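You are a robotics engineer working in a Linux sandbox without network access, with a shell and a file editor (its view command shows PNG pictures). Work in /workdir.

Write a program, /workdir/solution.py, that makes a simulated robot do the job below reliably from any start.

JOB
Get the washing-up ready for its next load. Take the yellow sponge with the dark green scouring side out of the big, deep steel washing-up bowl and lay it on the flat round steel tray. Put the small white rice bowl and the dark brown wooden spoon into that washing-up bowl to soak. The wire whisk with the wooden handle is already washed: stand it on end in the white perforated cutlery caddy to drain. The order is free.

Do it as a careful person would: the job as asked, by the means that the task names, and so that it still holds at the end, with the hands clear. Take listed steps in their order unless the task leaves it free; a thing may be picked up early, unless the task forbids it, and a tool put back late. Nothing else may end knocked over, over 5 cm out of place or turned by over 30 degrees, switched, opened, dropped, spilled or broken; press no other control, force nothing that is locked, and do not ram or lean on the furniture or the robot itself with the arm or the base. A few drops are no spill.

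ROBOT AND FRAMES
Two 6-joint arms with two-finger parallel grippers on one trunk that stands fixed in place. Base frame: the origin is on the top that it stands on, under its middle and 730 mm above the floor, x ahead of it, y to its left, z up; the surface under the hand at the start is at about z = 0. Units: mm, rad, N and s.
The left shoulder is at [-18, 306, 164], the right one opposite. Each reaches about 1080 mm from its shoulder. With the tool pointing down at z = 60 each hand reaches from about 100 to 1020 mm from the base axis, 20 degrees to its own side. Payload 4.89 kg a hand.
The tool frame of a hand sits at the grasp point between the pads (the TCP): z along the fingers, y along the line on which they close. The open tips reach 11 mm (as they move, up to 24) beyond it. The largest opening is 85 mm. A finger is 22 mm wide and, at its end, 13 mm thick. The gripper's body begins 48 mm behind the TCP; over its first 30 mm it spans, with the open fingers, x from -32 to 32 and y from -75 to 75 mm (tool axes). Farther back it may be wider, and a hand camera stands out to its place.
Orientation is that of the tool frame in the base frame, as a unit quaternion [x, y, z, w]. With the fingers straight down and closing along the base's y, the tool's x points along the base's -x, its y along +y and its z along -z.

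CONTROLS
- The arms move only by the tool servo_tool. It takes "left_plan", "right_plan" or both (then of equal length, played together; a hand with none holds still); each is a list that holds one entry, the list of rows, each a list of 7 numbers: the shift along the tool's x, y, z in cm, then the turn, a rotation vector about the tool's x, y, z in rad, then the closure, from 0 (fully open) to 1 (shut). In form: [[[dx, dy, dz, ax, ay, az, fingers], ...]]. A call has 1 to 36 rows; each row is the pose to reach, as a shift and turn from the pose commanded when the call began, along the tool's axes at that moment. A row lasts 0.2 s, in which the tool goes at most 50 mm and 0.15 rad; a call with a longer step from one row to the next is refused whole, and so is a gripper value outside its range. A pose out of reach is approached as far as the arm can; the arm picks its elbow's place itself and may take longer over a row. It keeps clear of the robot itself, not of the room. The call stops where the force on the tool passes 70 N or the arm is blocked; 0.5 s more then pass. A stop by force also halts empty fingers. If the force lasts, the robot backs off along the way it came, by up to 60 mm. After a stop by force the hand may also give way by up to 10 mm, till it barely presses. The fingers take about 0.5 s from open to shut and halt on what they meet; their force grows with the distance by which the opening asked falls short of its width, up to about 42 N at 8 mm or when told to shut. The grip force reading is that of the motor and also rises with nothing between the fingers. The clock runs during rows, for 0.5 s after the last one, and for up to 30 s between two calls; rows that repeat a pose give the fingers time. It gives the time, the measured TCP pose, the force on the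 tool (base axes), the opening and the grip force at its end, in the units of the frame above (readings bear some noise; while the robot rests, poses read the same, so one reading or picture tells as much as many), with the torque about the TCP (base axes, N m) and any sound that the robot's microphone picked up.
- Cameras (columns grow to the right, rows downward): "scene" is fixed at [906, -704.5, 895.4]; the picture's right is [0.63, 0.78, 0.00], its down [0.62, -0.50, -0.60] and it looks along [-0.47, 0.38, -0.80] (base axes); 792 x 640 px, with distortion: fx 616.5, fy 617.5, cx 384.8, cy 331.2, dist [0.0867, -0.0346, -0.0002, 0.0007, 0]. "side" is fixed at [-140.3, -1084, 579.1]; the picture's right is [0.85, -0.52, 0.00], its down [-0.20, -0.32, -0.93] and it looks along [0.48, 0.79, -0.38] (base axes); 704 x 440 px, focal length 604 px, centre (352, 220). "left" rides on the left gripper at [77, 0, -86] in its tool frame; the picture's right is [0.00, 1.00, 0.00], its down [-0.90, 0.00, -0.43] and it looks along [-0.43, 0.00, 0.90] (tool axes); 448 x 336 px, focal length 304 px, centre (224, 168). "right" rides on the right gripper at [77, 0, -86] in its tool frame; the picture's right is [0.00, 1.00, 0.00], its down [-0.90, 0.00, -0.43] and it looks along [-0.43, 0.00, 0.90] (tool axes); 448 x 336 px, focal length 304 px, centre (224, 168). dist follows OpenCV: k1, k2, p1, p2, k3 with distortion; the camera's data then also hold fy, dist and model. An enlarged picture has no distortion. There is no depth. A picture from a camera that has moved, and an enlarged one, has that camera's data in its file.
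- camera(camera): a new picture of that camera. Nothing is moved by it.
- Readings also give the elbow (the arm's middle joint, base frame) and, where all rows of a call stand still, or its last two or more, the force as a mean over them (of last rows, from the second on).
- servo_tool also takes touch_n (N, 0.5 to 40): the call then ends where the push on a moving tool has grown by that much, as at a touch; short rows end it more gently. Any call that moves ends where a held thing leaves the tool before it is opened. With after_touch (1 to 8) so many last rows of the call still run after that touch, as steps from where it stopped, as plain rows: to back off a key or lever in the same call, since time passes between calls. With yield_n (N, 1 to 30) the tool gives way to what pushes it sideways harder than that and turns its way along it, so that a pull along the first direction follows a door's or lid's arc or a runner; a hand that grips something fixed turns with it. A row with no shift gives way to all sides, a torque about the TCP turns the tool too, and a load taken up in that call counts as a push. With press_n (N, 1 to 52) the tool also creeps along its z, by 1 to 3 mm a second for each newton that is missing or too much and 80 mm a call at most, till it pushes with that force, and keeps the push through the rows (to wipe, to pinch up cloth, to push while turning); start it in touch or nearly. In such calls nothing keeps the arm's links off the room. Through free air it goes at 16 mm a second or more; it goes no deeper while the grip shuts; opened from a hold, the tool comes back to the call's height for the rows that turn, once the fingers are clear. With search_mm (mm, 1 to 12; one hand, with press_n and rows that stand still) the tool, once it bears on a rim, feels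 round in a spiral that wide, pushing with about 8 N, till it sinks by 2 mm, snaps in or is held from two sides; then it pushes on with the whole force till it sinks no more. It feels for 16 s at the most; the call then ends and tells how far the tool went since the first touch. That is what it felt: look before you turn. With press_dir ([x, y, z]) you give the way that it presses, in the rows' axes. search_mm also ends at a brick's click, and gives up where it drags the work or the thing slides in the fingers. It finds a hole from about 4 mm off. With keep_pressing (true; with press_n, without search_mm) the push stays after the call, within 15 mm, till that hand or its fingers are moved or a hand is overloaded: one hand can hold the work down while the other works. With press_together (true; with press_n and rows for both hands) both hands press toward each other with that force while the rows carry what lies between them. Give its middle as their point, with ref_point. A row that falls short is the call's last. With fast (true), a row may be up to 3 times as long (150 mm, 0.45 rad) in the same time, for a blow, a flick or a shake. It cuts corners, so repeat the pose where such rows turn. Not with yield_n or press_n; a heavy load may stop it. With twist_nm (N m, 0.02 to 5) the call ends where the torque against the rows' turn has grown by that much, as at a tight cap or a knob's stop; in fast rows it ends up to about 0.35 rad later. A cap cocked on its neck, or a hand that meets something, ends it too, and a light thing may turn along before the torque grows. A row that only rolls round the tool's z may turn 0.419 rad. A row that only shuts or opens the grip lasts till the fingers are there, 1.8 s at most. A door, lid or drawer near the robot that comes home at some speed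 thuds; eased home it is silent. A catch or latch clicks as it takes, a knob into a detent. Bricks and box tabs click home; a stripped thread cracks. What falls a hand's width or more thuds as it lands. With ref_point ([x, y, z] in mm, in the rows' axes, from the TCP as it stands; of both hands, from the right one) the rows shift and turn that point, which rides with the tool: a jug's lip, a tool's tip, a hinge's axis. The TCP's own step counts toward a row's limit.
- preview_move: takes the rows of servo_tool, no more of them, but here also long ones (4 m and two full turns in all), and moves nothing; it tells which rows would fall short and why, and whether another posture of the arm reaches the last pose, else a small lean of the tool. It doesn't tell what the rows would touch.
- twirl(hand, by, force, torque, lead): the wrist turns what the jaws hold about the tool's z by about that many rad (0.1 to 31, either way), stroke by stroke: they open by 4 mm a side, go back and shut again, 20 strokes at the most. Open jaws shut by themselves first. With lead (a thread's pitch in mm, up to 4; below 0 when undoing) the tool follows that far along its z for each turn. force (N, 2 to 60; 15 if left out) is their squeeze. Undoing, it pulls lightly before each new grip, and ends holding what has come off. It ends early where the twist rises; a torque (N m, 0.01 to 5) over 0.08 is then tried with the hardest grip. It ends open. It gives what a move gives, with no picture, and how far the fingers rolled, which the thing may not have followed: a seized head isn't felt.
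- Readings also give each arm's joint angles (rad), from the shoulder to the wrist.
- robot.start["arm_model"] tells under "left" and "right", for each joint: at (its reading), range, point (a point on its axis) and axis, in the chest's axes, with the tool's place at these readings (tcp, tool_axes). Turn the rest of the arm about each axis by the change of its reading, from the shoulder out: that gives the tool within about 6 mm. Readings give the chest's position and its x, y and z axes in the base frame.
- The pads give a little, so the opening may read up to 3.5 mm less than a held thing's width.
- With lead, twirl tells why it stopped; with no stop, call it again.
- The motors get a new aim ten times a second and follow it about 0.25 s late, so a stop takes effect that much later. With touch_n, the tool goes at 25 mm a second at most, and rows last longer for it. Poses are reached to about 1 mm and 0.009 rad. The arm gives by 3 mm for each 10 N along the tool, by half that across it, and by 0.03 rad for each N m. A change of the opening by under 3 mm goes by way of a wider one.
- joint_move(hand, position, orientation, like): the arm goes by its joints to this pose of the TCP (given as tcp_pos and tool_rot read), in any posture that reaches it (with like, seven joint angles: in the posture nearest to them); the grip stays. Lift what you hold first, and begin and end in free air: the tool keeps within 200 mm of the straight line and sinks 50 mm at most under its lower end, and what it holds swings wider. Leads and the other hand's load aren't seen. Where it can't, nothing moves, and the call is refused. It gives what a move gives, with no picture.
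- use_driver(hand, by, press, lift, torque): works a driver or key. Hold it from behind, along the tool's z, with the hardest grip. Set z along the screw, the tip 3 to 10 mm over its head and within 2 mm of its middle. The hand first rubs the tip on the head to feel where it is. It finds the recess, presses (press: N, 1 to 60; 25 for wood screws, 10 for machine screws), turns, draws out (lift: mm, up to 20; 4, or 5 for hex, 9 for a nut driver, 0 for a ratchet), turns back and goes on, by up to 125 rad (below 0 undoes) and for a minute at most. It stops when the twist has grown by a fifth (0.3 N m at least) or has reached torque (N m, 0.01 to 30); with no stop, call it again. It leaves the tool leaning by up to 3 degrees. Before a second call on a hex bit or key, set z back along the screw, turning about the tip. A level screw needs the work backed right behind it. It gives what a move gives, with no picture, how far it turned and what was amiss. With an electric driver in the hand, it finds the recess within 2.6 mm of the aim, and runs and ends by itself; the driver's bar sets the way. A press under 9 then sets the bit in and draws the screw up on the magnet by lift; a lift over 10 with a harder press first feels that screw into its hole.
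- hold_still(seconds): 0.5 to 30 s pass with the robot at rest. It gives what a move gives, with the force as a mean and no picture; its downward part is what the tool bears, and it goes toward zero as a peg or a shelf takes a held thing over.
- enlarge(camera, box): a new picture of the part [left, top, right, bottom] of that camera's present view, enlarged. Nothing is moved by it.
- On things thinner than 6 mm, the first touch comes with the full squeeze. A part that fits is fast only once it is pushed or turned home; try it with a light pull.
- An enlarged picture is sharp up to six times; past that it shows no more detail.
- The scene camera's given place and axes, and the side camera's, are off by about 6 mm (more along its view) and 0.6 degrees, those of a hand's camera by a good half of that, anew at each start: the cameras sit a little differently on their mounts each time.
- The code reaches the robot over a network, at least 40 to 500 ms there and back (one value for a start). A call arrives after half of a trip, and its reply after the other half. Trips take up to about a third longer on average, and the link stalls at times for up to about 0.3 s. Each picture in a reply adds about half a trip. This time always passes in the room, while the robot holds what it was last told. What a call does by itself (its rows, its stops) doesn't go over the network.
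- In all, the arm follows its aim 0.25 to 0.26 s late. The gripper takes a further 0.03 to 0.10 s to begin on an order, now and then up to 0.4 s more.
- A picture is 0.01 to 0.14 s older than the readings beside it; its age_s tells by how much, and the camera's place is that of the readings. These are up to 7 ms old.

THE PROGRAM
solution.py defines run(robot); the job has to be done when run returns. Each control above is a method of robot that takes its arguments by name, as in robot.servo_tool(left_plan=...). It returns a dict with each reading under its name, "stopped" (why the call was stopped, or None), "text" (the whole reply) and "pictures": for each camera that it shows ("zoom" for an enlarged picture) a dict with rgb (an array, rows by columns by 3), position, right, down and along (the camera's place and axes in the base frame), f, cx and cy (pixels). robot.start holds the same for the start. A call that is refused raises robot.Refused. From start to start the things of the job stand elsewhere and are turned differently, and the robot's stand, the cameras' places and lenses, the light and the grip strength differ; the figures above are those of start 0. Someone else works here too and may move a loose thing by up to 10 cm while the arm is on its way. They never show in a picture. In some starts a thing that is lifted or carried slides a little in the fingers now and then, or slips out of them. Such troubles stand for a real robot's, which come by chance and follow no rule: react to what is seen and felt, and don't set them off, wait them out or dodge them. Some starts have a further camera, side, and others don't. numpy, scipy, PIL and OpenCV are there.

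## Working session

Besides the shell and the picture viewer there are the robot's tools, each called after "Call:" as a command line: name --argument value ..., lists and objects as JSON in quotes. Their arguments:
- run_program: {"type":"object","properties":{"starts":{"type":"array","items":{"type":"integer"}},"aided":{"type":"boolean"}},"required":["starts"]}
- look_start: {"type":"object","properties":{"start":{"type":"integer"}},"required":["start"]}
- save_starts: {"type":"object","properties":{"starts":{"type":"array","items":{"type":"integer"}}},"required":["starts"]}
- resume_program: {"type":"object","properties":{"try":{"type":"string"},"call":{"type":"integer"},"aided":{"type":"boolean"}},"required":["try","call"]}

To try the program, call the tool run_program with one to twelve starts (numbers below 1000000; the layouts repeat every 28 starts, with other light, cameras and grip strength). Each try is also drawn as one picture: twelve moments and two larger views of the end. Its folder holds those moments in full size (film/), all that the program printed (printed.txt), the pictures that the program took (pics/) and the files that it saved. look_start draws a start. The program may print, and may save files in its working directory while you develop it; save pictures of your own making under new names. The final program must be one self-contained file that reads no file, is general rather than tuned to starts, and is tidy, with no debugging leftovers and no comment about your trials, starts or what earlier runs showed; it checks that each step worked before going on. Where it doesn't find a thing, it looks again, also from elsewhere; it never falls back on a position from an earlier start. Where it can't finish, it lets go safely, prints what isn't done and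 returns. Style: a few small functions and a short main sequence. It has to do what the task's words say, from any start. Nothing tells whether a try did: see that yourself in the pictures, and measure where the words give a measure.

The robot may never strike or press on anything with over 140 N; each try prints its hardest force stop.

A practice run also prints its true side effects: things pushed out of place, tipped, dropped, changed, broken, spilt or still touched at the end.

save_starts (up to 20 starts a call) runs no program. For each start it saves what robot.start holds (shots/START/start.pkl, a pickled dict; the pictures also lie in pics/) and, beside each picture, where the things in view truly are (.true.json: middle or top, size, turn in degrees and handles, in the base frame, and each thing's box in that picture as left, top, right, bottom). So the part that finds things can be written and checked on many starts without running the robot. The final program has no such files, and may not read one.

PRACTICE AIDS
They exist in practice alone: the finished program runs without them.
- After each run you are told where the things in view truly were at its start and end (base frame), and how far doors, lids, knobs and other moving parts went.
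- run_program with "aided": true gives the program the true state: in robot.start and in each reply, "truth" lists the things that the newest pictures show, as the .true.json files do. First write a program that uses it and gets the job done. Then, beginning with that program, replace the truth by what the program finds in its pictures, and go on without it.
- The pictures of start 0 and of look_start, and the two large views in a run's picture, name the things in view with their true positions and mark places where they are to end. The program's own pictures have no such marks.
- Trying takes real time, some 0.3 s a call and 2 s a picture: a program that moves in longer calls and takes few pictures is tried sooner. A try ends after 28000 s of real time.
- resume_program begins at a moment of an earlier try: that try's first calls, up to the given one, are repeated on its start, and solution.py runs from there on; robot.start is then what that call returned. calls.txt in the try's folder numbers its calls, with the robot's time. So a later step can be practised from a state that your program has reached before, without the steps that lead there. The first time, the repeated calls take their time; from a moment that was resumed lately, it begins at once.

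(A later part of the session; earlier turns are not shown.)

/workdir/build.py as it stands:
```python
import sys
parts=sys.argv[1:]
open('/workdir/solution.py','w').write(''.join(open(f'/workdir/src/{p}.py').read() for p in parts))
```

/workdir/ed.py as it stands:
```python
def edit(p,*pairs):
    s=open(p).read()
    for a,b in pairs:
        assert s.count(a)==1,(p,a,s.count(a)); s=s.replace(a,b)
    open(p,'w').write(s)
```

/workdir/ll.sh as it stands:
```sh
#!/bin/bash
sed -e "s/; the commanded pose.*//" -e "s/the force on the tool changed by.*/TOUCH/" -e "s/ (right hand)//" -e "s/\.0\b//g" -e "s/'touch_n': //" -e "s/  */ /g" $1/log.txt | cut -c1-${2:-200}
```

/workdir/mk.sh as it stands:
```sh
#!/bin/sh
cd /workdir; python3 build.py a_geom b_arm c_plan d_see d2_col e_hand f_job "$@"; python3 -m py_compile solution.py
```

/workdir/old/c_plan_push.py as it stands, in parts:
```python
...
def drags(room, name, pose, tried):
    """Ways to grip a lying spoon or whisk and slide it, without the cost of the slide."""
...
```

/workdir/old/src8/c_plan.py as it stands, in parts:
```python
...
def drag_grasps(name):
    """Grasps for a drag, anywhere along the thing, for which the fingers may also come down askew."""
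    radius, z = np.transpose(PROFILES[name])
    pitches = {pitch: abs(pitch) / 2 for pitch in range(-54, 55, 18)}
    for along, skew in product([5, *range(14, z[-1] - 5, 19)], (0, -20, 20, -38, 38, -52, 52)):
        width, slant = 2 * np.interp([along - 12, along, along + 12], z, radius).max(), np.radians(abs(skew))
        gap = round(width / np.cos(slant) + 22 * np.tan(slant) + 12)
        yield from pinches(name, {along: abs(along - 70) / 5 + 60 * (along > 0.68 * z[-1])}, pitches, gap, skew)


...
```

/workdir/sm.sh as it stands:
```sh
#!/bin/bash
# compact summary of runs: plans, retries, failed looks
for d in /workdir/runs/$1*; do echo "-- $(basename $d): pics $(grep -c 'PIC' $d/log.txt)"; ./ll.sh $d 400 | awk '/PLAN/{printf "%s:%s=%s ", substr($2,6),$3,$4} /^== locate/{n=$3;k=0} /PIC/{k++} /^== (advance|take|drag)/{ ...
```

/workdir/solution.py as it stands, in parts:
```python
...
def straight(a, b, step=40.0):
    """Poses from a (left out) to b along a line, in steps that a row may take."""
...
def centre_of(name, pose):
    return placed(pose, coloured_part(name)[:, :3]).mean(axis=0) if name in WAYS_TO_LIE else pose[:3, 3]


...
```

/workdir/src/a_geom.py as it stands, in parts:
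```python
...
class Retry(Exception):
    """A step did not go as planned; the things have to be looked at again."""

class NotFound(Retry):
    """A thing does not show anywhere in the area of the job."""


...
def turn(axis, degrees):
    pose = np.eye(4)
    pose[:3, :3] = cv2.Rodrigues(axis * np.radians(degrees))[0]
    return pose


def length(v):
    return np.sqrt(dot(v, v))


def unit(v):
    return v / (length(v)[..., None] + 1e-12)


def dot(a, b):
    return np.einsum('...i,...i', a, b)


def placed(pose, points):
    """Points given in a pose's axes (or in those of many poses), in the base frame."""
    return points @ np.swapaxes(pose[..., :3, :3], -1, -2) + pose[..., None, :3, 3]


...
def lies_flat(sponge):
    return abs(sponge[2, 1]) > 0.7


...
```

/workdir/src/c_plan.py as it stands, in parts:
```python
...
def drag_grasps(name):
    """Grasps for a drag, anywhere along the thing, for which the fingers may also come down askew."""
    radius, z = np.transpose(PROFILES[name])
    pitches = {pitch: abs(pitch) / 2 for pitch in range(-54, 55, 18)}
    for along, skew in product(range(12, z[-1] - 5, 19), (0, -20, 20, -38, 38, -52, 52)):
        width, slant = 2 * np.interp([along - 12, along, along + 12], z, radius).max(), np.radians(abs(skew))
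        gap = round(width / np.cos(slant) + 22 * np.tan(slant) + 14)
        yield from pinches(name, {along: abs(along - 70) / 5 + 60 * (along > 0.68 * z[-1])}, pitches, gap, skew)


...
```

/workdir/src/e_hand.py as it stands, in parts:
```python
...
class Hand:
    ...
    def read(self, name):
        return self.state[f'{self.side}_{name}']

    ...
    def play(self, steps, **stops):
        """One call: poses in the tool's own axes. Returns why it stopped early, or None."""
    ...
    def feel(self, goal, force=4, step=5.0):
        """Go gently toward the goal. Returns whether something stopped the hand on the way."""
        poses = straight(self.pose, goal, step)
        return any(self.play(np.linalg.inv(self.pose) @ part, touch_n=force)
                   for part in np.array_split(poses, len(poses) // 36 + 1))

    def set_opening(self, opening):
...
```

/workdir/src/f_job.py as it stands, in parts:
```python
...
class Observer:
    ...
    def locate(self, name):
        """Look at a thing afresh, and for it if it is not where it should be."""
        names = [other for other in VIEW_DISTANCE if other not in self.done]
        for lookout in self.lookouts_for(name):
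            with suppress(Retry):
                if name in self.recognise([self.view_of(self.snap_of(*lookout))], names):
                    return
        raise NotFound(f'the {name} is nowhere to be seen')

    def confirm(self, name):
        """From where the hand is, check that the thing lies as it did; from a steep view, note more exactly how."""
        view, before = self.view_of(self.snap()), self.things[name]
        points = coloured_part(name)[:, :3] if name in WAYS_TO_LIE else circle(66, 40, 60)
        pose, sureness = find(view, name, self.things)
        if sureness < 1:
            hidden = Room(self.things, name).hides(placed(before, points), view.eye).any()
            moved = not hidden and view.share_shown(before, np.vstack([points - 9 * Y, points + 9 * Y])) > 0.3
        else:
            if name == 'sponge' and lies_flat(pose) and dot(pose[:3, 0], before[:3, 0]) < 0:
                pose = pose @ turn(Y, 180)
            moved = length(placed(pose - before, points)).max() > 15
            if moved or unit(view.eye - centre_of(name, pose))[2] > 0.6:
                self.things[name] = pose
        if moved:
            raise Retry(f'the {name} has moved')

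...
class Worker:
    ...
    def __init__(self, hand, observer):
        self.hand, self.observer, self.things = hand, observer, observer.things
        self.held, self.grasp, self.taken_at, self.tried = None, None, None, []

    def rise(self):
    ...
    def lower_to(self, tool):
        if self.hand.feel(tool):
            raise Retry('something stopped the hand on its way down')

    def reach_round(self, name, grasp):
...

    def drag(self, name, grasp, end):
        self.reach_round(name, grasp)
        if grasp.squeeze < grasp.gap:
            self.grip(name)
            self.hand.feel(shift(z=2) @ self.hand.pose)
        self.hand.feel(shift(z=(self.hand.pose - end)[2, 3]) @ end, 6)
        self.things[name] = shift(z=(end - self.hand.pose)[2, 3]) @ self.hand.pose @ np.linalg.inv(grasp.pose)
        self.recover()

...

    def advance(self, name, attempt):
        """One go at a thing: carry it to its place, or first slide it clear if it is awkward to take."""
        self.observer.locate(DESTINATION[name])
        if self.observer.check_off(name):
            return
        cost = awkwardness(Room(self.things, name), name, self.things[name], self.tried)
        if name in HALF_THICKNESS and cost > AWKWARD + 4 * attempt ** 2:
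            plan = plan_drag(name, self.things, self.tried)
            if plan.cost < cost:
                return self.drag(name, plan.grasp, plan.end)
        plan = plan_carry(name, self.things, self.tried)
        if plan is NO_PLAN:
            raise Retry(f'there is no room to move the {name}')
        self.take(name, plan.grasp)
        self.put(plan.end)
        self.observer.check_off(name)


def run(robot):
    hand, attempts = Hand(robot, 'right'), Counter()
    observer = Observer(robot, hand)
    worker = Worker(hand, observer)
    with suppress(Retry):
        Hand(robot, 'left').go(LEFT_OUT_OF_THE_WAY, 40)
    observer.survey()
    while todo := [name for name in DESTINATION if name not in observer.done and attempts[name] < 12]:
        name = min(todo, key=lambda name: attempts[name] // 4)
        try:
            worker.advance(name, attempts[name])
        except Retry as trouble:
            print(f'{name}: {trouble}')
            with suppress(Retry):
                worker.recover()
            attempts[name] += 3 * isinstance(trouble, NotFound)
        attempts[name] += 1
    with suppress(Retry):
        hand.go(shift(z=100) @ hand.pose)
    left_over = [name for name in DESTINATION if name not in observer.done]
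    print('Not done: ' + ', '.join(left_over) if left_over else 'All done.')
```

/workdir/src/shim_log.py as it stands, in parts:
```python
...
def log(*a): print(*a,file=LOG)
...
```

```bash
cd /workdir; python3 - <<'E'
import glob,re,collections
out=collections.defaultdict(list)
for f in sorted(glob.glob('runs/02[3-9]*/log.txt')+glob.glob('runs/03*/log.txt')):
    L=open(f).read().split('\n'); cur=None; prev=None
    for l in L:
        m=re.match(r'== (take|drag) (\w+)',l)
        if m: cur=m.group(1)+' '+m.group(2); prev=None
        m=re.match(r"\s+[\d.]+ \d+ (\{.*?\})?\s*\[([-\d., ]+)\]",l)
        if m and cur:
            z=float(m.group(2).split(',')[2])
            if m.group(1) and "'touch_n': 3" in m.group(1) and prev is not None:
                out[cur].append((round(z-prev+9,1),f.split('/')[1])); cur=None
            prev=z
for k,v in out.items():
    v.sort(); print(k,len(v),[x[0] for x in v[:3]],'median',v[len(v)//2][0],v[-5:])
E
```

```text
take sponge 51 [-3.7, -2.2, -1.5] median 0.4 [(7.0, '032_start0'), (7.0, '032_start4'), (7.1, '032_start4'), (7.2, '032_start0'), (7.7, '032_start4')]
take spoon 43 [-2.5, -2.3, -1.9] median -0.8 [(1.2, '028_start45'), (1.2, '029_start4'), (1.4, '028_start31'), (1.6, '027_start22'), (1.9, '027_start22')]
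take bowl 39 [-3.9, -3.1, -1.7] median 0.3 [(2.0, '028_start42'), (2.3, '027_start9'), (2.4, '029_start25'), (2.6, '023_start7'), (3.5, '028_start48')]
drag whisk 28 [-2.0, -1.9, -1.8] median -0.5 [(1.4, '031_start2'), (1.7, '031_start2'), (3.3, '027_start15'), (3.7, '026_start4'), (4.9, '033_start2')]
take whisk 71 [-2.3, -1.9, -1.8] median 1.1 [(3.1, '027_start15'), (3.3, '028_start42'), (6.8, '023_start23'), (7.4, '025_start100'), (8.9, '028_start33')]
drag spoon 25 [-2.3, -1.9, -1.8] median -0.6 [(1.0, '029_start4'), (1.5, '028_start45'), (1.7, '029_start45'), (1.8, '028_start45'), (2.0, '029_start45')]
```

```bash
cd /workdir; ./ll.sh runs/028_start33 170 | grep -n -A22 "take whisk" | head -70; ./ll.sh runs/026_start4 170 | grep -A14 "drag whisk" | head -40
```

```text
152:== take whisk
153- 236.5 19 [405, -48.8, 192.6] F [-0.2, -0.3, -0.4] gap 24.1 0.1 
154- 241.8 23 {4} [404.7, -48, 79.4] F [-0.5, -0.3, 0.4] gap 24.1 0 
155-== confirm whisk
156- PIC 23 [405. -57. 195.] mount [-3 -1 8]
157- see whisk 15.6 [401, -113, 8] yaw 88
158- 245.2 10 {4} [403.3, -50.7, 33.8] F [-0.5, -0.3, 1.5] gap 24.1 0 
159- 246.6 13 {3} [403.4, -50.5, 33.7] F [-0.6, -0.9, 2] gap 24.1 0 stopped in row 3: TOUCH
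160- 247.8 2 [403.3, -50.4, 34] F [-0.5, -0.3, 1.4] gap 24.1 0 
161- 249.4 3 [403.4, -49.8, 34.7] F [-0.1, 1.2, 3.4] gap 0.1 14.9 
162-!! RETRY in take the fingers missed the whisk
163-!! RETRY in advance the fingers missed the whisk
164-== recover
165- 251 3 [404, -50.5, 33.8] F [0, -0.1, 0.1] gap 24.2 0.1 
166- 253.6 9 [404.5, -50.3, 192.5] F [0.7, -0.9, 0.2] gap 24.2 0.2 
167-== advance whisk 1
168-== locate caddy
169- 257.2 12 [313.4, -331.7, 258.2] F [0, -0.5, -0.1] gap 85.3 0.1 
170- PIC 24 [ 294. -358. 369.] mount [-3 -1 8]
171- see caddy 2.6 [292, -356, 0] yaw 0
172-== locate whisk
173- 263.5 11 [403.1, -80.9, 227.8] F [-0.2, 0, 0.2] gap 85.3 0 
174- PIC 25 [ 404. -114. 339.] mount [-3 -1 8]
--
238:== take whisk
239- 376.2 8 [371.4, -50.1, 192.5] F [-0.2, 1.3, 0.4] gap 23.7 0 
240- 381.5 23 {4} [373.1, -50.4, 77.9] F [0.2, -0.7, 0] gap 23.7 0 
241-== confirm whisk
242- PIC 34 [373. -44. 193.] mount [-3 -1 8]
243- see whisk 16.8 [377, -116, 8] yaw 92
244- 385.1 10 {4} [374.7, -50.7, 33.3] F [0, 0.8, 0.2] gap 23.7 0 
245- 387.7 14 {3} [374.8, -50.7, 24.8] F [0.3, -0.4, 0.3] gap 23.7 0.1 stopped in row 9: TOUCH
246- 388.9 2 [373.8, -51.4, 25.7] F [-0.6, -0.2, -0.8] gap 23.7 0.1 
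247- 390.5 3 [373.8, -51.4, 25.6] F [1.1, -0.4, -0.5] gap 6 23.3 
248-== confirm whisk
249- PIC 35 [375. -46. 141.] mount [-3 -1 8]
250- see whisk 19.9 [377, -117, 8] yaw 92
251- 394.1 10 [373.7, -51.2, 194.5] F [-0.5, -0.7, 0.1] gap 6 23.6 
252-== put
253- 401.3 32 [292.7, -349.5, 280.5] F [1.4, 0.2, -0.2] gap 6 23.3 
254- 407.5 27 {4} [293.2, -347.2, 146.8] F [0.2, -0.4, -0.7] gap 6 23.3 
255- 409.3 5 {4} [291.1, -348, 123] F [-0.1, 0.3, -0.4] gap 6 23.3 
256- 412.4 18 {2} [292.5, -348.3, 110.1] F [-0.1, 0, 0] gap 6 23.3 stopped in row 11: TOUCH
257- 413.9 3 [292.6, -348.3, 110.1] F [-0.2, -0.1, -0.7] gap 23.9 0 
258- 415.9 6 [292.2, -316.3, 142.2] F [0, 0.5, 1] gap 23.9 0.1 
259- 417.5 4 [292.1, -315.9, 190.8] F [-0.1, 0.4, 0] gap 23.9 0 
260-== locate whisk
 PLAN plan_drag whisk 25 ([16, 0, 75], (35, 13), 3, 'tilt', 0, [421, -177, 24]) 3.3s
== drag whisk
 92.3 19 [347.1, -151.1, 206.5] F [0.3, -1, 0.2] gap 35.3 0 
 96.8 19 [361.2, -178.1, 192.3] F [0.8, 0.1, -0.7] gap 35.3 0.1 
 102.1 23 {4} [360.2, -176.7, 79.2] F [-0.2, -0.1, 0] gap 35.3 0.1 
== confirm whisk
 PIC 11 [ 349. -100. 165.] mount [-4 2 2]
 see whisk 54.7 [354, -143, 8] yaw -81
 105.4 10 {4} [359.1, -174.7, 32.9] F [-0.1, -0.5, 0.5] gap 35.3 0 
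 108.2 13 {3} [359.8, -173.8, 23.1] F [0.2, 0.4, 0] gap 35.3 0 stopped in row 11: TOUCH
 110 3 [359.7, -174.3, 24.2] F [0.9, 0, 1.8] gap 15.6 9.2 
 111.1 2 [359.4, -174.2, 26.2] F [0, 0.1, -0.5] gap 15.6 8.5 
 114.4 13 {6} [419.4, -174.5, 26.6] F [0.3, 0.7, 0.8] gap 15.6 8.8 
== recover
 115.9 3 [419.4, -174.5, 26.7] F [1, -0.4, -0.2] gap 35.6 0 
 118.6 10 [416.8, -173.8, 191.9] F [-0.1, 0.6, 0.8] gap 35.6 0.2 
--
 PLAN plan_drag whisk 16 ([16, 0, 75], (35, 13), 3, 'tilt', 0, [358, -175, 24]) 3.9s
== drag whisk
 138.4 18 [418.8, -173.4, 191.6] F [-0.3, -0.7, 0.2] gap 35.1 0 
 143.7 23 {4} [418.3, -175.5, 78.8] F [0.1, -0.9, 0.4] gap 35.1 0 
== confirm whisk
 PIC 14 [ 402. -100. 165.] mount [-4 2 3]
 see whisk 49.7 [414, -143, 8] yaw -77
 146.9 10 {4} [421.6, -173.1, 33.1] F [0.4, -0.9, 0] gap 35.1 0 
 149.1 13 {3} [421.8, -173.6, 27.8] F [-0.9, 0.3, 1.2] gap 35.1 0.5 stopped in row 7: TOUCH
 150.8 3 [422.1, -173.7, 28.3] F [0.9, 0, 2.5] gap 15.1 9.2 
 151.9 2 [422, -173.7, 30.9] F [-0.2, 0.6, 0.1] gap 15.1 8.9 
 155.2 13 {6} [362.5, -174.5, 30.3] F [-0.3, 0.2, -0.1] gap 15.1 9.3 
== recover
 156.7 3 [362.1, -174.2, 30.2] F [0.1, 0.6, -0.2] gap 34.8 0.1 
 159.4 10 [361.4, -173.2, 192.8] F [0, -0.4, 0.6] gap 34.8 0.2 
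== advance whisk 3
```

```bash
cd /workdir; export OMP_NUM_THREADS=1 OPENBLAS_NUM_THREADS=1
python3 - <<'E'
from ed import edit
edit('src/c_plan.py',("product(range(12, z[-1] - 5, 19), (0,","product(range(10, z[-1] - 5, 18), (0,"),("22 * np.tan(slant) + 14)","22 * np.tan(slant) + 12)"))
E
timeout 570 python3 hard4.py > /tmp/h4.txt; grep -c NONE /tmp/h4.txt; wc -l /tmp/h4.txt; grep NONE /tmp/h4.txt | cut -d: -f1 | tr '\n' ';'
```

```text
19
45 /tmp/h4.txt
1 4 spoon;2 10 whisk;3 12 whisk;14 17 spoon;23 17 spoon;35 12 whisk;52 18 whisk;61 6 whisk;63 13 spoon;72 17 spoon;74 23 whisk;100 11 spoon;113 22 whisk;116 4 spoon;127 10 whisk;128 12 whisk;137 1 whisk;144 2 whisk;146 25 spoon;
```

```bash
cd /workdir; ./mk.sh shim_log; for a in "029_start2 90" "029_start45 96" "029_start4 72" "029_start33 133"; do set -- $a; grep -E "^ *$2\b" runs/$1/calls.txt | cut -c1-150; done
```

```text
90 272.4 s camera
96 302.8 s camera
72 210.8 s camera
133 361.3 s camera
```

Call:
resume_program --try "029_start2" --call 90

```text
start 2: the program ran to its end; ended at 618 s after 125 calls; force stops 0; side effects: none; picture: runs/034_start2/film.png
truly, at the start (base frame, mm): scouring sponge middle [645.0, -421.0, 41.0]; round steel tray top [585.0, -100.0, 3.0], turned -90.0 degrees; rice bowl middle [100.0, -242.0, 31.0], turned -72.0 degrees; steel washing bowl top [595.0, -427.0, 3.0], turned -90.0 degrees; wooden eating spoon middle [300.0, -130.0, 4.0], turned -90.0 degrees; wire egg whisk middle [366.0, -67.0, 9.0], turned 95.0 degrees; cutlery caddy top [365.0, -339.0, 2.0], turned 77.0 degrees; steel washing bowl middle [595.0, -407.0, 69.0], turned -90.0 degrees; plastic cup middle [400.0, -650.0, 56.0], turned -90.0 degrees; cutlery caddy middle [366.0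, -334.0, 54.0], turned 76.0 degrees; measuring jug middle [500.0, 220.0, 73.0], turned 60.0 degrees; round steel tray middle [585.0, -100.0, 20.0], turned -90.0 degrees
truly, at the end (base frame, mm): scouring sponge middle [598.0, -107.0, 24.0]; round steel tray top [585.0, -100.0, 3.0], turned -90.0 degrees; rice bowl middle [607.0, -421.0, 35.0], turned 20.0 degrees; steel washing bowl top [595.0, -427.0, 3.0], turned -90.0 degrees; wooden eating spoon middle [580.0, -387.0, 8.0], turned -136.0 degrees; wire egg whisk middle [365.0, -348.0, 92.0], turned -179.0 degrees; cutlery caddy top [365.0, -339.0, 2.0], turned 77.0 degrees; cutlery caddy middle [366.0, -334.0, 54.0], turned 76.0 degrees; steel washing bowl middle [595.0, -407.0, 69.0], turned -90.0 degrees; spray bottle middle [230.0, 560.0, 135.0], turned 30.0 degrees; plastic cup middle [400.0, -650.0, 56.0], turned -90.0 degrees
bowl: stopped in row 10 (right hand): the held thing left the tool; the commanded pose is now the measured one
All done.
```

```bash
cd /workdir; ./sm.sh 034; ./ll.sh runs/034_start2 170 | grep -A16 "PLAN plan_drag" | head -80
```

```text
-- 034_start2: pics 32
carry:spoon=46 carry:bowl=47 !(stopped in row 10: the held thing left the to) carry:bowl=53 drag:whisk=227 drag:whisk=40 carry:whisk=43 
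 PLAN plan_drag whisk 227 ([16, -2, 5], 37, 'skew', 0, 206, 'tilt', 18, [376, -188, 25]) 5.4s
== drag whisk
 490.1 24 [414.3, -169.9, 199.2] F [0.5, 0.7, -0.4] gap 37.1 0 
 495.5 23 [431.3, -191.4, 193.2] F [-0.8, 1.1, 1.1] gap 37.1 0.1 
 500.8 23 {4} [431.6, -193, 79.3] F [-0.2, 0, -0.3] gap 37.1 0.1 
== confirm whisk
 PIC 24 [ 452. -152. 186.] mount [ 2 1 -1]
 see whisk 1.7 [434, -152, 8] yaw 86
 504 10 {4} [429.2, -190.4, 33.9] F [-0.6, -0.3, 1.3] gap 37.1 0 
 506.7 13 {3} [428.2, -190, 25.1] F [0.3, -0.6, 0.6] gap 37.1 0 stopped in row 10: TOUCH
 507.9 2 [428.2, -190, 25.1] F [-0.1, 1.3, 0.9] gap 37.1 0.1 
 510.8 11 {6} [376.7, -187.5, 25.2] F [0.3, -0.4, -0.2] gap 37.1 0.1 
== recover
 513.5 10 [376.8, -186.4, 193.2] F [0.4, -1.3, -0.9] gap 37.1 0.1 
== advance whisk 1
== locate caddy
 516.5 9 [350.4, -365.8, 259.9] F [-0.3, 1, 0.1] gap 85.2 0.2 
--
 PLAN plan_drag whisk 40 ([16, 0, 10], 28, 'skew', 0, 12, 'tilt', 0, [348, -133, 25]) 5.1s
== drag whisk
 530.5 9 [395.3, -172.7, 192.3] F [0.4, 1.1, 0.4] gap 27.6 0 
 535.9 23 {4} [396.9, -174.6, 80.2] F [0.5, 1, 0.3] gap 27.6 0.2 
== confirm whisk
 PIC 27 [ 429. -105. 166.] mount [ 2 1 -1]
 see whisk 16.8 [409, -144, 8] yaw 67
 539.1 10 {4} [396.9, -173.8, 34] F [-0.3, -0.2, -0.1] gap 27.6 0 
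 541.9 13 {3} [397.1, -174.6, 23.8] F [0.5, -0.1, -0.2] gap 27.6 0 stopped in row 10: TOUCH
 543 2 [398, -174.3, 25.1] F [0.4, 0.1, 0.2] gap 27.6 0.1 
 544.6 3 [398, -174.3, 25] F [-0.6, -0.1, 0] gap 17.8 19.7 
 545.5 1 {4} [396.9, -174.7, 27.6] F [-1.5, -0.5, -0.6] gap 17.8 19.9 
 548.8 13 {6} [348.4, -132.8, 27.5] F [1.1, 1.4, -0.5] gap 17.8 19.9 
== recover
 550.3 3 [348.2, -133, 27.3] F [-0.4, 0.4, -0.2] gap 28.4 0.1 
 553.1 10 [348.5, -132.4, 191.6] F [0, 0.1, 0] gap 28.4 0.1 
== advance whisk 2
```

Call:
resume_program --try "029_start45" --call 96

```text
start 45: the program ran to its end; ended at 591 s after 99 calls; force stops 0; side effects: none; picture: runs/035_start45/film.png
truly, at the start (base frame, mm): scouring sponge middle [645.0, -421.0, 41.0]; round steel tray top [585.0, -100.0, 3.0], turned -90.0 degrees; rice bowl middle [172.0, -101.0, 31.0], turned -77.0 degrees; steel washing bowl top [595.0, -427.0, 3.0], turned -90.0 degrees; wooden eating spoon middle [112.0, -254.0, 4.0], turned -5.0 degrees; wire egg whisk middle [352.0, -35.0, 9.0], turned 132.0 degrees; cutlery caddy top [248.0, -359.0, 2.0], turned -111.0 degrees; round steel tray middle [585.0, -100.0, 20.0], turned -90.0 degrees; plastic cup middle [400.0, -650.0, 56.0], turned -90.0 degrees; steel washing bowl middle [595.0, -407.0, 69.0], turned -90.0 degrees; cutlery caddy middle [246.0, -364.0, 54.0], turned -112.0 degrees; measuring jug middle [500.0, 220.0, 73.0], turned 60.0 degrees; lid middle [595.0, 355.0, 282.0], turned 90.0 degrees
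truly, at the end (base frame, mm): scouring sponge middle [587.0, -95.0, 24.0]; round steel tray top [585.0, -100.0, 3.0], turned -90.0 degrees; rice bowl middle [580.0, -418.0, 35.0], turned -45.0 degrees; steel washing bowl top [595.0, -427.0, 3.0], turned -90.0 degrees; wooden eating spoon middle [564.0, -361.0, 8.0], turned -155.0 degrees; wire egg whisk middle [244.0, -365.0, 92.0], turned 6.0 degrees; cutlery caddy top [248.0, -359.0, 2.0], turned -111.0 degrees; cutlery caddy middle [246.0, -364.0, 54.0], turned -112.0 degrees; lid middle [595.0, 355.0, 282.0], turned 90.0 degrees
spoon: something stopped the hand on its way down
All done.
```

Call:
resume_program --try "029_start4" --call 72

```text
start 4: the program ran to its end; ended at 978 s after 241 calls; force stops 0; side effects: none; picture: runs/036_start4/film.png
truly, at the start (base frame, mm): scouring sponge middle [645.0, -471.0, 41.0]; round steel tray top [605.0, -99.0, 3.0], turned -1.0 degrees; rice bowl middle [76.0, -248.0, 31.0], turned 82.0 degrees; steel washing bowl top [595.0, -477.0, 3.0], turned -90.0 degrees; wooden eating spoon middle [199.0, -315.0, 4.0], turned 92.0 degrees; wire egg whisk middle [358.0, -190.0, 9.0], turned -82.0 degrees; cutlery caddy top [294.0, -438.0, 2.0], turned 123.0 degrees; lid middle [595.0, 305.0, 282.0], turned 90.0 degrees; measuring jug middle [500.0, 170.0, 73.0], turned 60.0 degrees; steel washing bowl middle [595.0, -457.0, 69.0], turned -90.0 degrees; cutlery caddy middle [291.0, -434.0, 54.0], turned 122.0 degrees; round steel tray middle [605.0, -99.0, 20.0], turned -1.0 degrees; plastic cup middle [400.0, -700.0, 56.0], turned -90.0 degrees
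truly, at the end (base frame, mm): scouring sponge middle [618.0, -98.0, 24.0]; round steel tray top [603.0, -100.0, 3.0], turned -1.0 degrees; rice bowl middle [582.0, -452.0, 35.0], turned 34.0 degrees; steel washing bowl top [595.0, -477.0, 3.0], turned -90.0 degrees; wooden eating spoon middle [540.0, -437.0, 69.0], turned 85.0 degrees; wire egg whisk middle [287.0, -438.0, 92.0], turned 131.0 degrees; cutlery caddy top [294.0, -438.0, 2.0], turned 123.0 degrees; spray bottle trigger middle [198.0, 492.0, 225.0], turned to -0.0 degrees (shut 0.0, open 20.0); spray bottle middle [230.0, 510.0, 135.0], turned 30.0 degrees; lid middle [595.0, 305.0, 282.0], turned 90.0 degrees; tea towel middle [248.0, 170.0, 3.0]
truly, parts that move: spray bottle trigger turns from 0 (shut) to 20 (open) degrees: -0 at the start, -0 to -0 on the way, -0 at the end
spoon: there is no room to move the spoon
spoon: there is no room to move the spoon
spoon: there is no room to move the spoon
spoon: there is no room to move the spoon
whisk: the whisk has moved
whisk: the whisk has moved
spoon: the spoon is nowhere to be seen
spoon: the spoon is nowhere to be seen
Not done: spoon
```

Call:
resume_program --try "029_start33" --call 133

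```text
start 33: the program ran to its end; ended at 1176 s after 268 calls; force stops 0; side effects: none; picture: runs/037_start33/film.png
truly, at the start (base frame, mm): scouring sponge middle [645.0, -421.0, 41.0]; round steel tray top [585.0, -100.0, 3.0], turned -90.0 degrees; rice bowl middle [40.0, -192.0, 31.0], turned 89.0 degrees; steel washing bowl top [595.0, -427.0, 3.0], turned -90.0 degrees; wooden eating spoon middle [244.0, -141.0, 4.0], turned 112.0 degrees; wire egg whisk middle [404.0, -67.0, 9.0], turned 88.0 degrees; plastic cup middle [400.0, -650.0, 56.0], turned -90.0 degrees; chopping board middle [516.0, -893.0, 160.0], turned 0.0 degrees; chopping board middle [525.0, -893.0, 160.0], turned 0.0 degrees; steel washing bowl middle [595.0, -407.0, 69.0], turned -90.0 degrees; round steel tray middle [585.0, -100.0, 20.0], turned -90.0 degrees; cutlery caddy middle [286.0, -355.0, 54.0], turned 180.0 degrees
truly, at the end (base frame, mm): scouring sponge middle [678.0, -121.0, 38.0]; round steel tray top [585.0, -100.0, 3.0], turned -90.0 degrees; rice bowl middle [540.0, -381.0, 40.0], turned -44.0 degrees; steel washing bowl top [595.0, -427.0, 3.0], turned -90.0 degrees; wooden eating spoon middle [543.0, -441.0, 9.0], turned 111.0 degrees; wire egg whisk middle [314.0, -341.0, 81.0], turned 45.0 degrees; spray bottle trigger middle [198.0, 542.0, 225.0], turned to -0.0 degrees (shut 0.0, open 20.0); tea towel middle [248.0, 220.0, 3.0]; spray bottle middle [230.0, 560.0, 135.0], turned 30.0 degrees; measuring jug middle [500.0, 220.0, 73.0], turned 60.0 degrees
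truly, parts that move: spray bottle trigger turns from 0 (shut) to 20 (open) degrees: -0 at the start, -0 to -0 on the way, -0 at the end
sponge: there is no room to move the sponge
sponge: there is no room to move the sponge
sponge: there is no room to move the sponge
sponge: there is no room to move the sponge
spoon: the spoon is nowhere to be seen
whisk: the fingers missed the whisk
sponge: there is no room to move the sponge
sponge: there is no room to move the sponge
sponge: there is no room to move the sponge
sponge: there is no room to move the sponge
spoon: the spoon is nowhere to be seen
sponge: there is no room to move the sponge
sponge: there is no room to move the sponge
sponge: there is no room to move the sponge
sponge: there is no room to move the sponge
spoon: the spoon is nowhere to be seen
Not done: sponge, spoon
```

```bash
cd /workdir; ./sm.sh 035; ./sm.sh 036; ./sm.sh 037; ./ll.sh runs/036_start4 150 | grep -n -E "PLAN|RETRY|== (put|take|drag)" | head -60
```

```text
-- 035_start45: pics 27
drag:spoon=58 carry:spoon=59 !(something stopped the hand on its way down) carry:bowl=39 carry:whisk=37 
-- 036_start4: pics 85
carry:sponge=15 drag:spoon=inf carry:spoon=inf !(there is no room to move the spoon) drag:spoon=inf carry:spoon=inf !(there is no room to move the spoon) drag:spoon=inf carry:spoon=inf !(there is no room to move the spoon) drag:spoon=inf carry:spoon=inf !(there is no room to move the spoon) carry:bowl=37 carry:whisk=40 !(the whisk has moved) carry:whisk=70 !(the whisk has moved) carry:whisk=100 carry:spoon=310 !(the spoon is nowhere to be seen) !(the spoon is nowhere to be seen) 
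-- 037_start33: pics 110
carry:sponge=inf !(there is no room to move the sponge) carry:sponge=inf !(there is no room to move the sponge) carry:sponge=inf !(there is no room to move the sponge) carry:sponge=inf !(there is no room to move the sponge) !(the spoon is nowhere to be seen) drag:whisk=348 carry:whisk=263 !(the fingers missed the whisk) drag:whisk=320 carry:whisk=288 carry:sponge=inf !(there is no room to move the sponge) carry:sponge=inf !(there is no room to move the sponge) carry:sponge=inf !(there is no room to move the sponge) carry:sponge=inf !(there is no room to move the sponge) !(the spoon is nowhere to be seen) carry:sponge=inf !(there is no room to move the sponge) carry:sponge=inf !(there is no room to move the sponge) carry:sponge=inf !(there is no room to move the sponge) carry:sponge=inf !(there is no room to move the sponge) !(the spoon is nowhere to be seen) 
43: PLAN plan_carry sponge 15 ([0, 0, 39], 60, 'skew', 0, 2, 'tilt', 0, [596, -105, 63]) 0.3s
44:== take sponge
55:== put
79: PLAN plan_drag spoon inf None 16.2s
80: PLAN plan_carry spoon inf None 0.2s
81:!! RETRY in advance there is no room to move the spoon
94: PLAN plan_drag spoon inf None 20.8s
95: PLAN plan_carry spoon inf None 0.3s
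96:!! RETRY in advance there is no room to move the spoon
109: PLAN plan_drag spoon inf None 22.3s
110: PLAN plan_carry spoon inf None 0.3s
111:!! RETRY in advance there is no room to move the spoon
124: PLAN plan_drag spoon inf None 20.9s
125: PLAN plan_carry spoon inf None 0.3s
126:!! RETRY in advance there is no room to move the spoon
139: PLAN plan_carry bowl 37 ([16, 61, 59], 36, 'skew', 0, 0, 'tilt', 10, [631, -442, 62]) 2.5s
140:== take bowl
150:== put
172: PLAN plan_carry whisk 40 ([15, 0, 108], 24, 'skew', 0, 3, 'tilt', 45, [301, -432, 111]) 0.3s
173:== take whisk
179:!! RETRY in confirm the whisk has moved
180:!! RETRY in take the whisk has moved
181:!! RETRY in advance the whisk has moved
194: PLAN plan_carry whisk 70 ([15, 0, 108], 24, 'skew', 0, 33, 'tilt', 45, [303, -434, 111]) 0.3s
195:== take whisk
201:!! RETRY in confirm the whisk has moved
202:!! RETRY in take the whisk has moved
203:!! RETRY in advance the whisk has moved
216: PLAN plan_carry whisk 100 ([15, 0, 108], 24, 'skew', 0, 63, 'tilt', 45, [303, -434, 111]) 0.4s
217:== take whisk
231:== put
254: PLAN plan_carry spoon 310 ([21, 0, 145], 28, 'skew', 0, 57, 'tilt', 36, [544, -404, 133]) 0.7s
255:== take spoon
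269:== put
363:!! RETRY in locate the spoon is nowhere to be seen
364:!! RETRY in advance the spoon is nowhere to be seen
458:!! RETRY in locate the spoon is nowhere to be seen
459:!! RETRY in advance the spoon is nowhere to be seen
```

View /workdir/runs/036_start4/film.png

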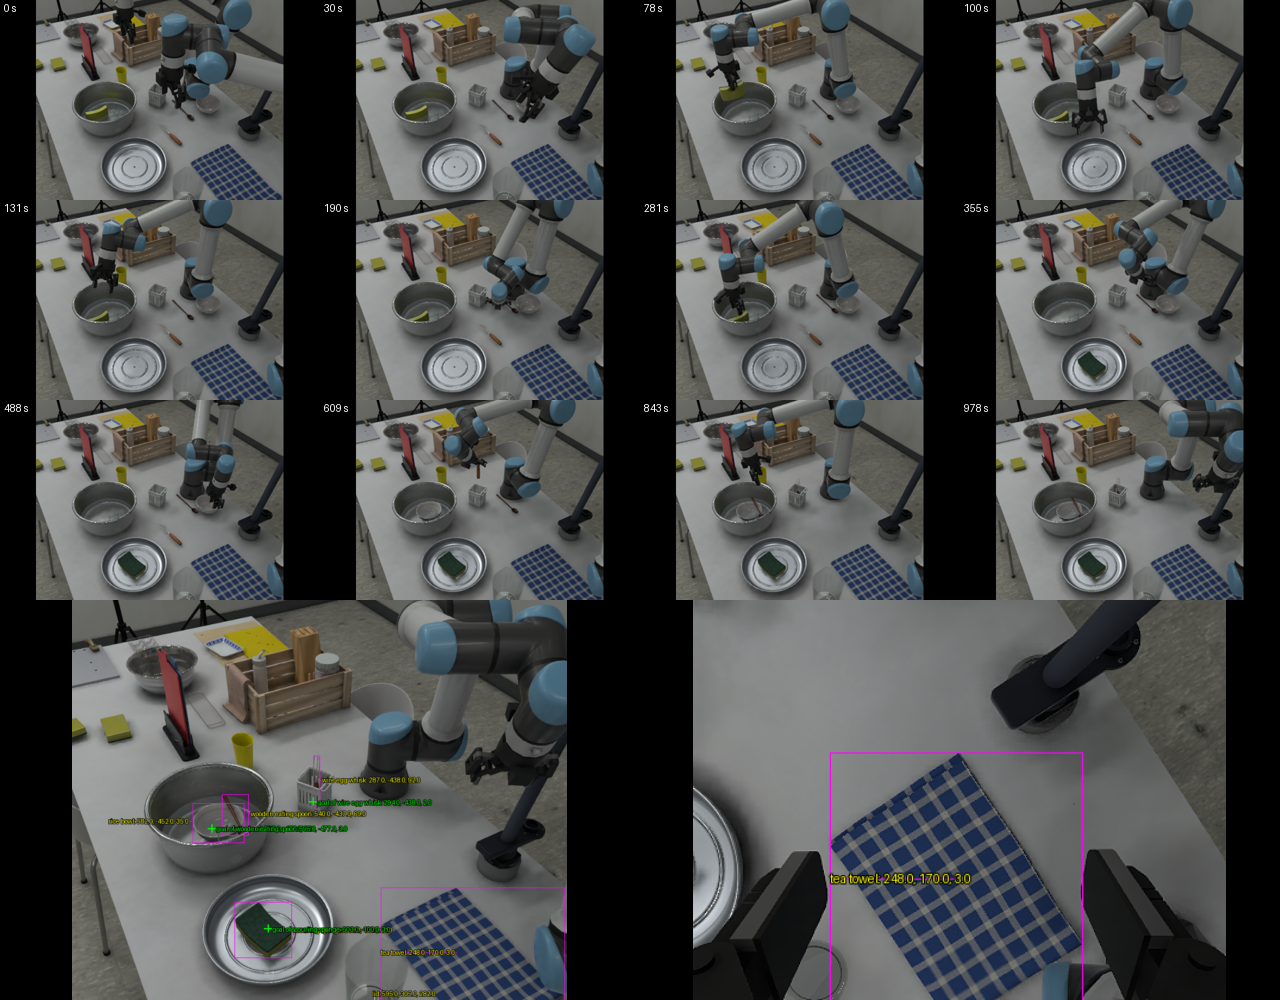

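View /workdir/runs/037_start33/film.png

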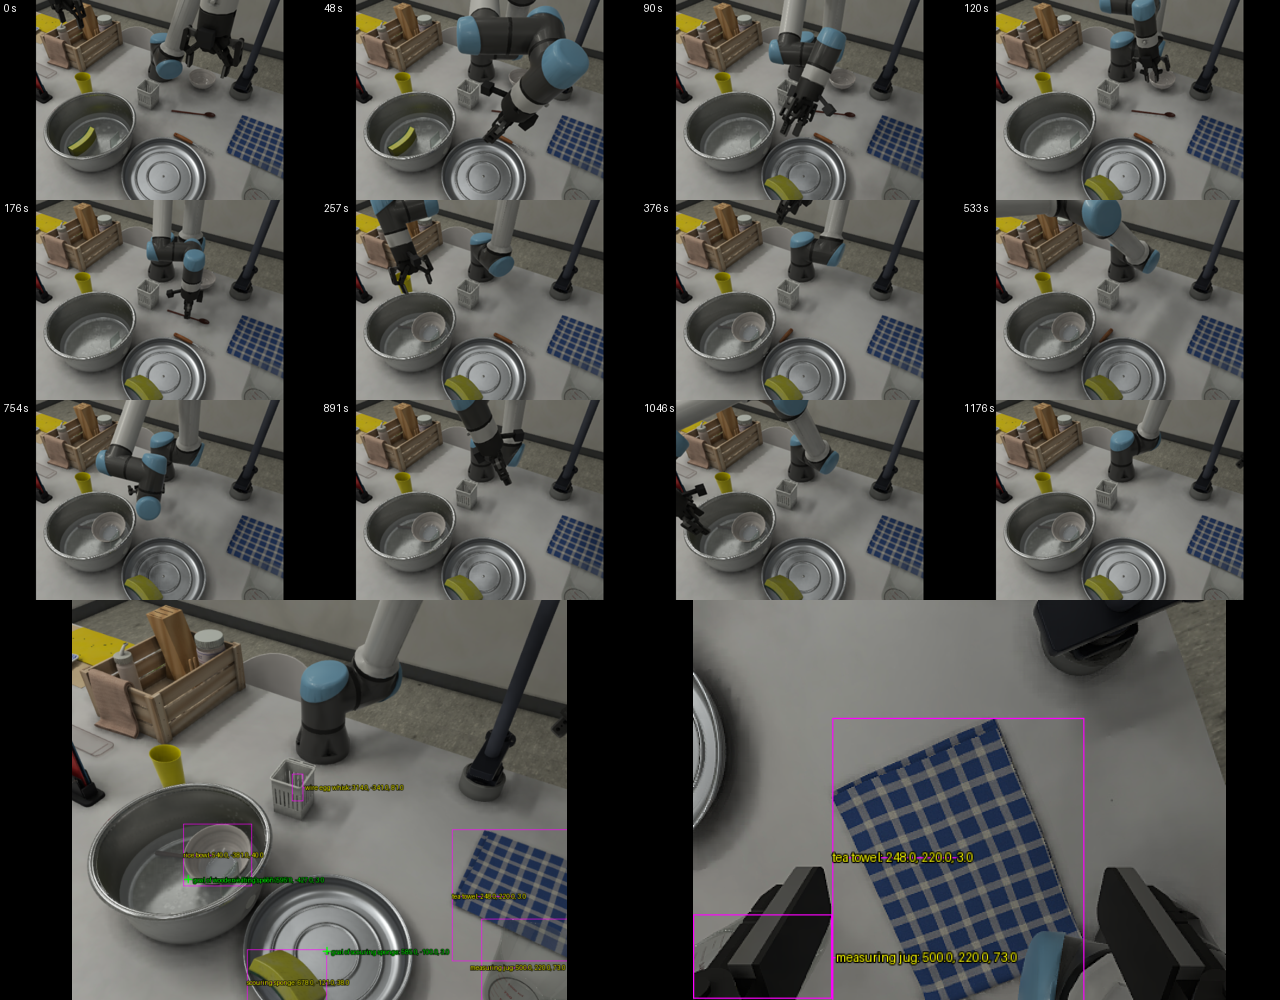

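```bash
cd /workdir; ./ll.sh runs/036_start4 170 | sed -n '165,232p'; echo; ./ll.sh runs/035_start45 170 | grep -B22 -A22 "RETRY in put"
```

```text
 see caddy 2.3 [294, -436, 0] yaw 30
 see spoon 15.3 [147, -349, 3] yaw 94
 see whisk 4.9 [350, -140, 9] yaw -82
== locate whisk
 529 14 [382.3, -137, 225.4] F [0.4, -0.3, 0.1] gap 85.3 0.1 
 PIC 25 [ 352. -142. 336.] mount [-5 2 2]
 see whisk 51 [352, -145, 8] yaw -81
 PLAN plan_carry whisk 40 ([15, 0, 108], 24, 'skew', 0, 3, 'tilt', 45, [301, -432, 111]) 0.3s
== take whisk
 536.6 22 [361.9, -207.3, 193.5] F [0, 0.8, 0] gap 23.9 0.1 
 542.1 24 {4} [361.2, -209.8, 76.9] F [-0.4, 0.4, 0.1] gap 23.9 0 
== confirm whisk
 PIC 26 [ 380. -323. 84.] mount [-5 2 2]
 see whisk 3.6 [353, -137, 8] yaw 99
!! RETRY in confirm the whisk has moved
!! RETRY in take the whisk has moved
!! RETRY in advance the whisk has moved
== recover
 544.7 7 [361.1, -209.3, 192.4] F [-0.2, -0.8, 0.3] gap 23.9 0.1 
== advance whisk 1
== locate caddy
 548.9 15 [282.3, -405.7, 259.9] F [0.6, 0.3, -0.1] gap 85.2 0.1 
 PIC 27 [ 294. -435. 371.] mount [-5 2 2]
 see caddy 2.4 [296, -438, 0] yaw 30
 see spoon 10.5 [151, -351, 3] yaw 94
== locate whisk
 554.2 13 [322.8, -130.4, 226.5] F [0.3, -0.3, -0.3] gap 85.2 0.1 
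 PIC 28 [ 355. -136. 338.] mount [-5 2 2]
 see whisk 38.8 [356, -144, 8] yaw -81
 PLAN plan_carry whisk 70 ([15, 0, 108], 24, 'skew', 0, 33, 'tilt', 45, [303, -434, 111]) 0.3s
== take whisk
 561.5 20 [367.2, -208.3, 192.7] F [-0.1, 0.2, -0.3] gap 23.9 0.1 
 566.8 23 {4} [365.3, -209, 77.7] F [0.3, -0.2, 0.2] gap 23.9 0.2 
== confirm whisk
 PIC 29 [ 384. -322. 85.] mount [-5 2 2]
 see whisk 3.1 [353, -136, 9] yaw 99
!! RETRY in confirm the whisk has moved
!! RETRY in take the whisk has moved
!! RETRY in advance the whisk has moved
== recover
 569.5 7 [364.2, -207.9, 190.5] F [0, 0, 0.6] gap 23.9 0.1 
== advance whisk 2
== locate caddy
 573.6 15 [285.7, -409.3, 258] F [0.2, 0.2, -0.9] gap 85.2 0 
 PIC 30 [ 298. -439. 369.] mount [-5 2 2]
 see caddy 2.3 [296, -438, 0] yaw 30
 see spoon 15.7 [152, -352, 3] yaw 95
== locate whisk
 578.9 13 [321.6, -130, 228.3] F [0.2, 0.3, 0.1] gap 85.2 0.1 
 PIC 31 [ 355. -135. 339.] mount [-5 2 2]
 see whisk 41 [356, -144, 8] yaw -81
 PLAN plan_carry whisk 100 ([15, 0, 108], 24, 'skew', 0, 63, 'tilt', 45, [303, -434, 111]) 0.4s
== take whisk
 586.5 20 [366, -207.4, 191.8] F [0.5, 0.3, 1] gap 24.4 0 
 591.8 23 {4} [367, -208.5, 78.2] F [-0.3, 1.2, 0.2] gap 24.4 0.1 
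== confirm whisk
 PIC 32 [ 385. -322. 84.] mount [-5 2 2]
 see whisk 4.2 [354, -143, 8] yaw -82
 595 10 {4} [366.1, -207.9, 33.2] F [0.4, 1.4, 0.1] gap 24.4 0.1 
 597.7 14 {3} [365.9, -208.8, 24.8] F [-0.1, 0.5, 0.6] gap 24.4 0.1 stopped in row 10: TOUCH
 598.8 2 [365.6, -208.8, 25.8] F [-0.3, 0.3, -0.9] gap 24.4 0 
 600.3 3 [365.6, -208.8, 25.7] F [0.1, 0.5, -0.1] gap 6.5 32.3 
== confirm whisk
 PIC 33 [ 384. -322. 33.] mount [-5 2 2]
 see whisk 0 
 603.4 10 [366.9, -207.2, 194.7] F [0, -0.1, -1.3] gap 6.5 32.6 
== put
 609 24 [300.9, -435.2, 283] F [-0.1, -0.4, -0.2] gap 6.5 32.5 

 PIC 14 [ -11. -237. 325.] mount [1 0 4]
 see bowl 1.6 [172, -106, 0] yaw 0
 see spoon 13.8 [-10, -237, 3] yaw -42
 PLAN plan_carry spoon 59 ([22, 0, 108], 28, 'skew', 0, 16, 'tilt', 24, [568, -392, 62]) 1.2s
== take spoon
 431.6 19 [-21.2, -237, 204] F [-0.5, 0.6, -0.6] gap 28.1 0 
 436.1 19 [-1.6, -243.9, 193.4] F [-0.1, 0.6, -0.2] gap 28.1 0 
 441.5 23 {4} [-1.6, -244.9, 79.7] F [0.1, -1, 0] gap 28.1 0 
== confirm spoon
 PIC 15 [ -80. -175. 127.] mount [1 0 4]
 see spoon 4.5 [-10, -238, 3] yaw -42
 444.9 10 {4} [-1.5, -245.2, 34.7] F [0.6, -0.1, -0.4] gap 28.1 0.1 
 447.4 13 {3} [-1.4, -244.8, 26.1] F [0.3, -0.3, 0.9] gap 28.1 0.2 stopped in row 9: TOUCH
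 448.5 2 [-1.5, -245, 27] F [-0.1, -0.2, -0.2] gap 28.1 0 
 450.1 3 [-1.5, -244.9, 26.9] F [-0.5, 0.4, 0] gap 10.1 28.9 
== confirm spoon
 PIC 16 [ -80. -175. 75.] mount [1 0 4]
 see spoon 3.1 [-9, -238, 3] yaw -41
 453.3 10 [-1.7, -245.8, 206.3] F [0.1, -0.4, -0.2] gap 10.1 28.8 
== put
 458.9 24 [568.9, -389.5, 231.3] F [0.1, -0.2, -0.4] gap 10.1 28.7 
 463.7 27 {4} [567.5, -391.6, 137.1] F [0.1, 0.1, -1.1] gap 0 21.5 stopped in row 21: the held thing left the tool
!! RETRY in put something stopped the hand on its way down
!! RETRY in advance something stopped the hand on its way down
== recover
 465.1 3 [567.4, -391.6, 137] F [0.9, -0.3, -0.3] gap 0 21.6 
 466.6 3 [567.4, -391.6, 137] F [-0.6, 0.2, -0.3] gap 27.9 0.1 
 468.2 4 [567.5, -392.1, 193.1] F [-0.7, 0.4, 0.3] gap 27.9 0.2 
== advance spoon 2
== locate basin
 471.4 8 [567.1, -424.7, 338.7] F [-0.4, -0.8, -0.4] gap 85.2 0.1 
 PIC 17 [ 594. -411. 450.] mount [1 0 3]
 see basin 2 [594, -408, 0] yaw 0
 see spoon 2.7 [566, -360, 3] yaw -155
== locate spoon
 475.6 7 [545, -384.5, 212.5] F [0.3, 0, 0.6] gap 85.2 0.2 
 PIC 18 [ 566. -361. 324.] mount [1 0 3]
 see spoon 2.5 [566, -361, 3] yaw -155
== advance bowl 0
== locate basin
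 479.7 7 [573, -432.3, 338.8] F [-0.1, -0.6, 1.2] gap 85.2 0 
 PIC 19 [ 593. -409. 450.] mount [1 0 2]
 see basin 2.3 [594, -408, 0] yaw 0
== locate bowl
 485.7 18 [184.7, -137.3, 248.4] F [0.2, -0.8, -0.9] gap 85.2 0.1 
```

```bash
cd /workdir; python3 - <<'E'
from ed import edit
edit('src/a_geom.py',('''class NotFound(Retry):
    """A thing does not show anywhere in the area of the job."""''','''class Stuck(Retry):
    """A thing does not show or cannot be got at; that may change once the others have been moved."""'''))
edit('src/e_hand.py',('''        """Go gently toward the goal. Returns whether something stopped the hand on the way."""
        poses = straight(self.pose, goal, step)
        return any(self.play(np.linalg.inv(self.pose) @ part, touch_n=force)
                   for part in np.array_split(poses, len(poses) // 36 + 1))
''','''        """Go gently toward the goal. Returns what stopped the hand on the way, or None."""
        poses = straight(self.pose, goal, step)
        for part in np.array_split(poses, len(poses) // 36 + 1):
            if stopped := self.play(np.linalg.inv(self.pose) @ part, touch_n=force):
                return stopped
        return None
'''))
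edit('src/f_job.py',
('''        raise NotFound(f'the {name} is nowhere to be seen')''','''        raise Stuck(f'the {name} is nowhere to be seen')'''),
('''            if name == 'sponge' and lies_flat(pose) and dot(pose[:3, 0], before[:3, 0]) < 0:
                pose = pose @ turn(Y, 180)
            moved = length(placed(pose - before, points)).max() > 15
            if moved or unit(view.eye - centre_of(name, pose))[2] > 0.6:
                self.things[name] = pose
''','''            apart = length(placed(pose, points)[:, None] - placed(before, points))
            moved, reversed_ = apart.min(axis=1).max() > 15, apart.diagonal().max() > 25
            if moved or (unit(view.eye - centre_of(name, pose))[2] > 0.6 and not reversed_):
                self.things[name] = pose
'''),
('''        self.held, self.grasp, self.taken_at, self.tried = None, None, None, []
''','''        self.held, self.grasp, self.taken_at = None, None, None
        self.tried, self.drags = [], Counter()
'''),
('''        if self.hand.feel(tool):
            raise Retry('something stopped the hand on its way down')
''','''        if stopped := self.hand.feel(tool):
            raise Retry(stopped)
'''),
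('''    def drag(self, name, grasp, end):
''','''    def drag(self, name, grasp, end):
        self.drags[name] += 1
'''),
('def advance(self, name, attempt):','def advance(self, name):'),
('AWKWARD + 4 * attempt ** 2','AWKWARD + 4 * self.drags[name] ** 2'),
('''            raise Retry(f'there is no room to move the {name}')''','''            raise Stuck(f'there is no room to move the {name}')'''),
('worker.advance(name, attempts[name])','worker.advance(name)'),
('3 * isinstance(trouble, NotFound)','3 * isinstance(trouble, Stuck)'),
('reversed_ = apart','end_for_end = apart'),('not reversed_','not end_for_end'),
)
E
grep -n "NotFound" src/*.py *.py | grep -v solution.py; ./mk.sh shim_log; python3 -c "import solution" && rm -f log.txt looks.jsonl
```

```text
(no output)
```

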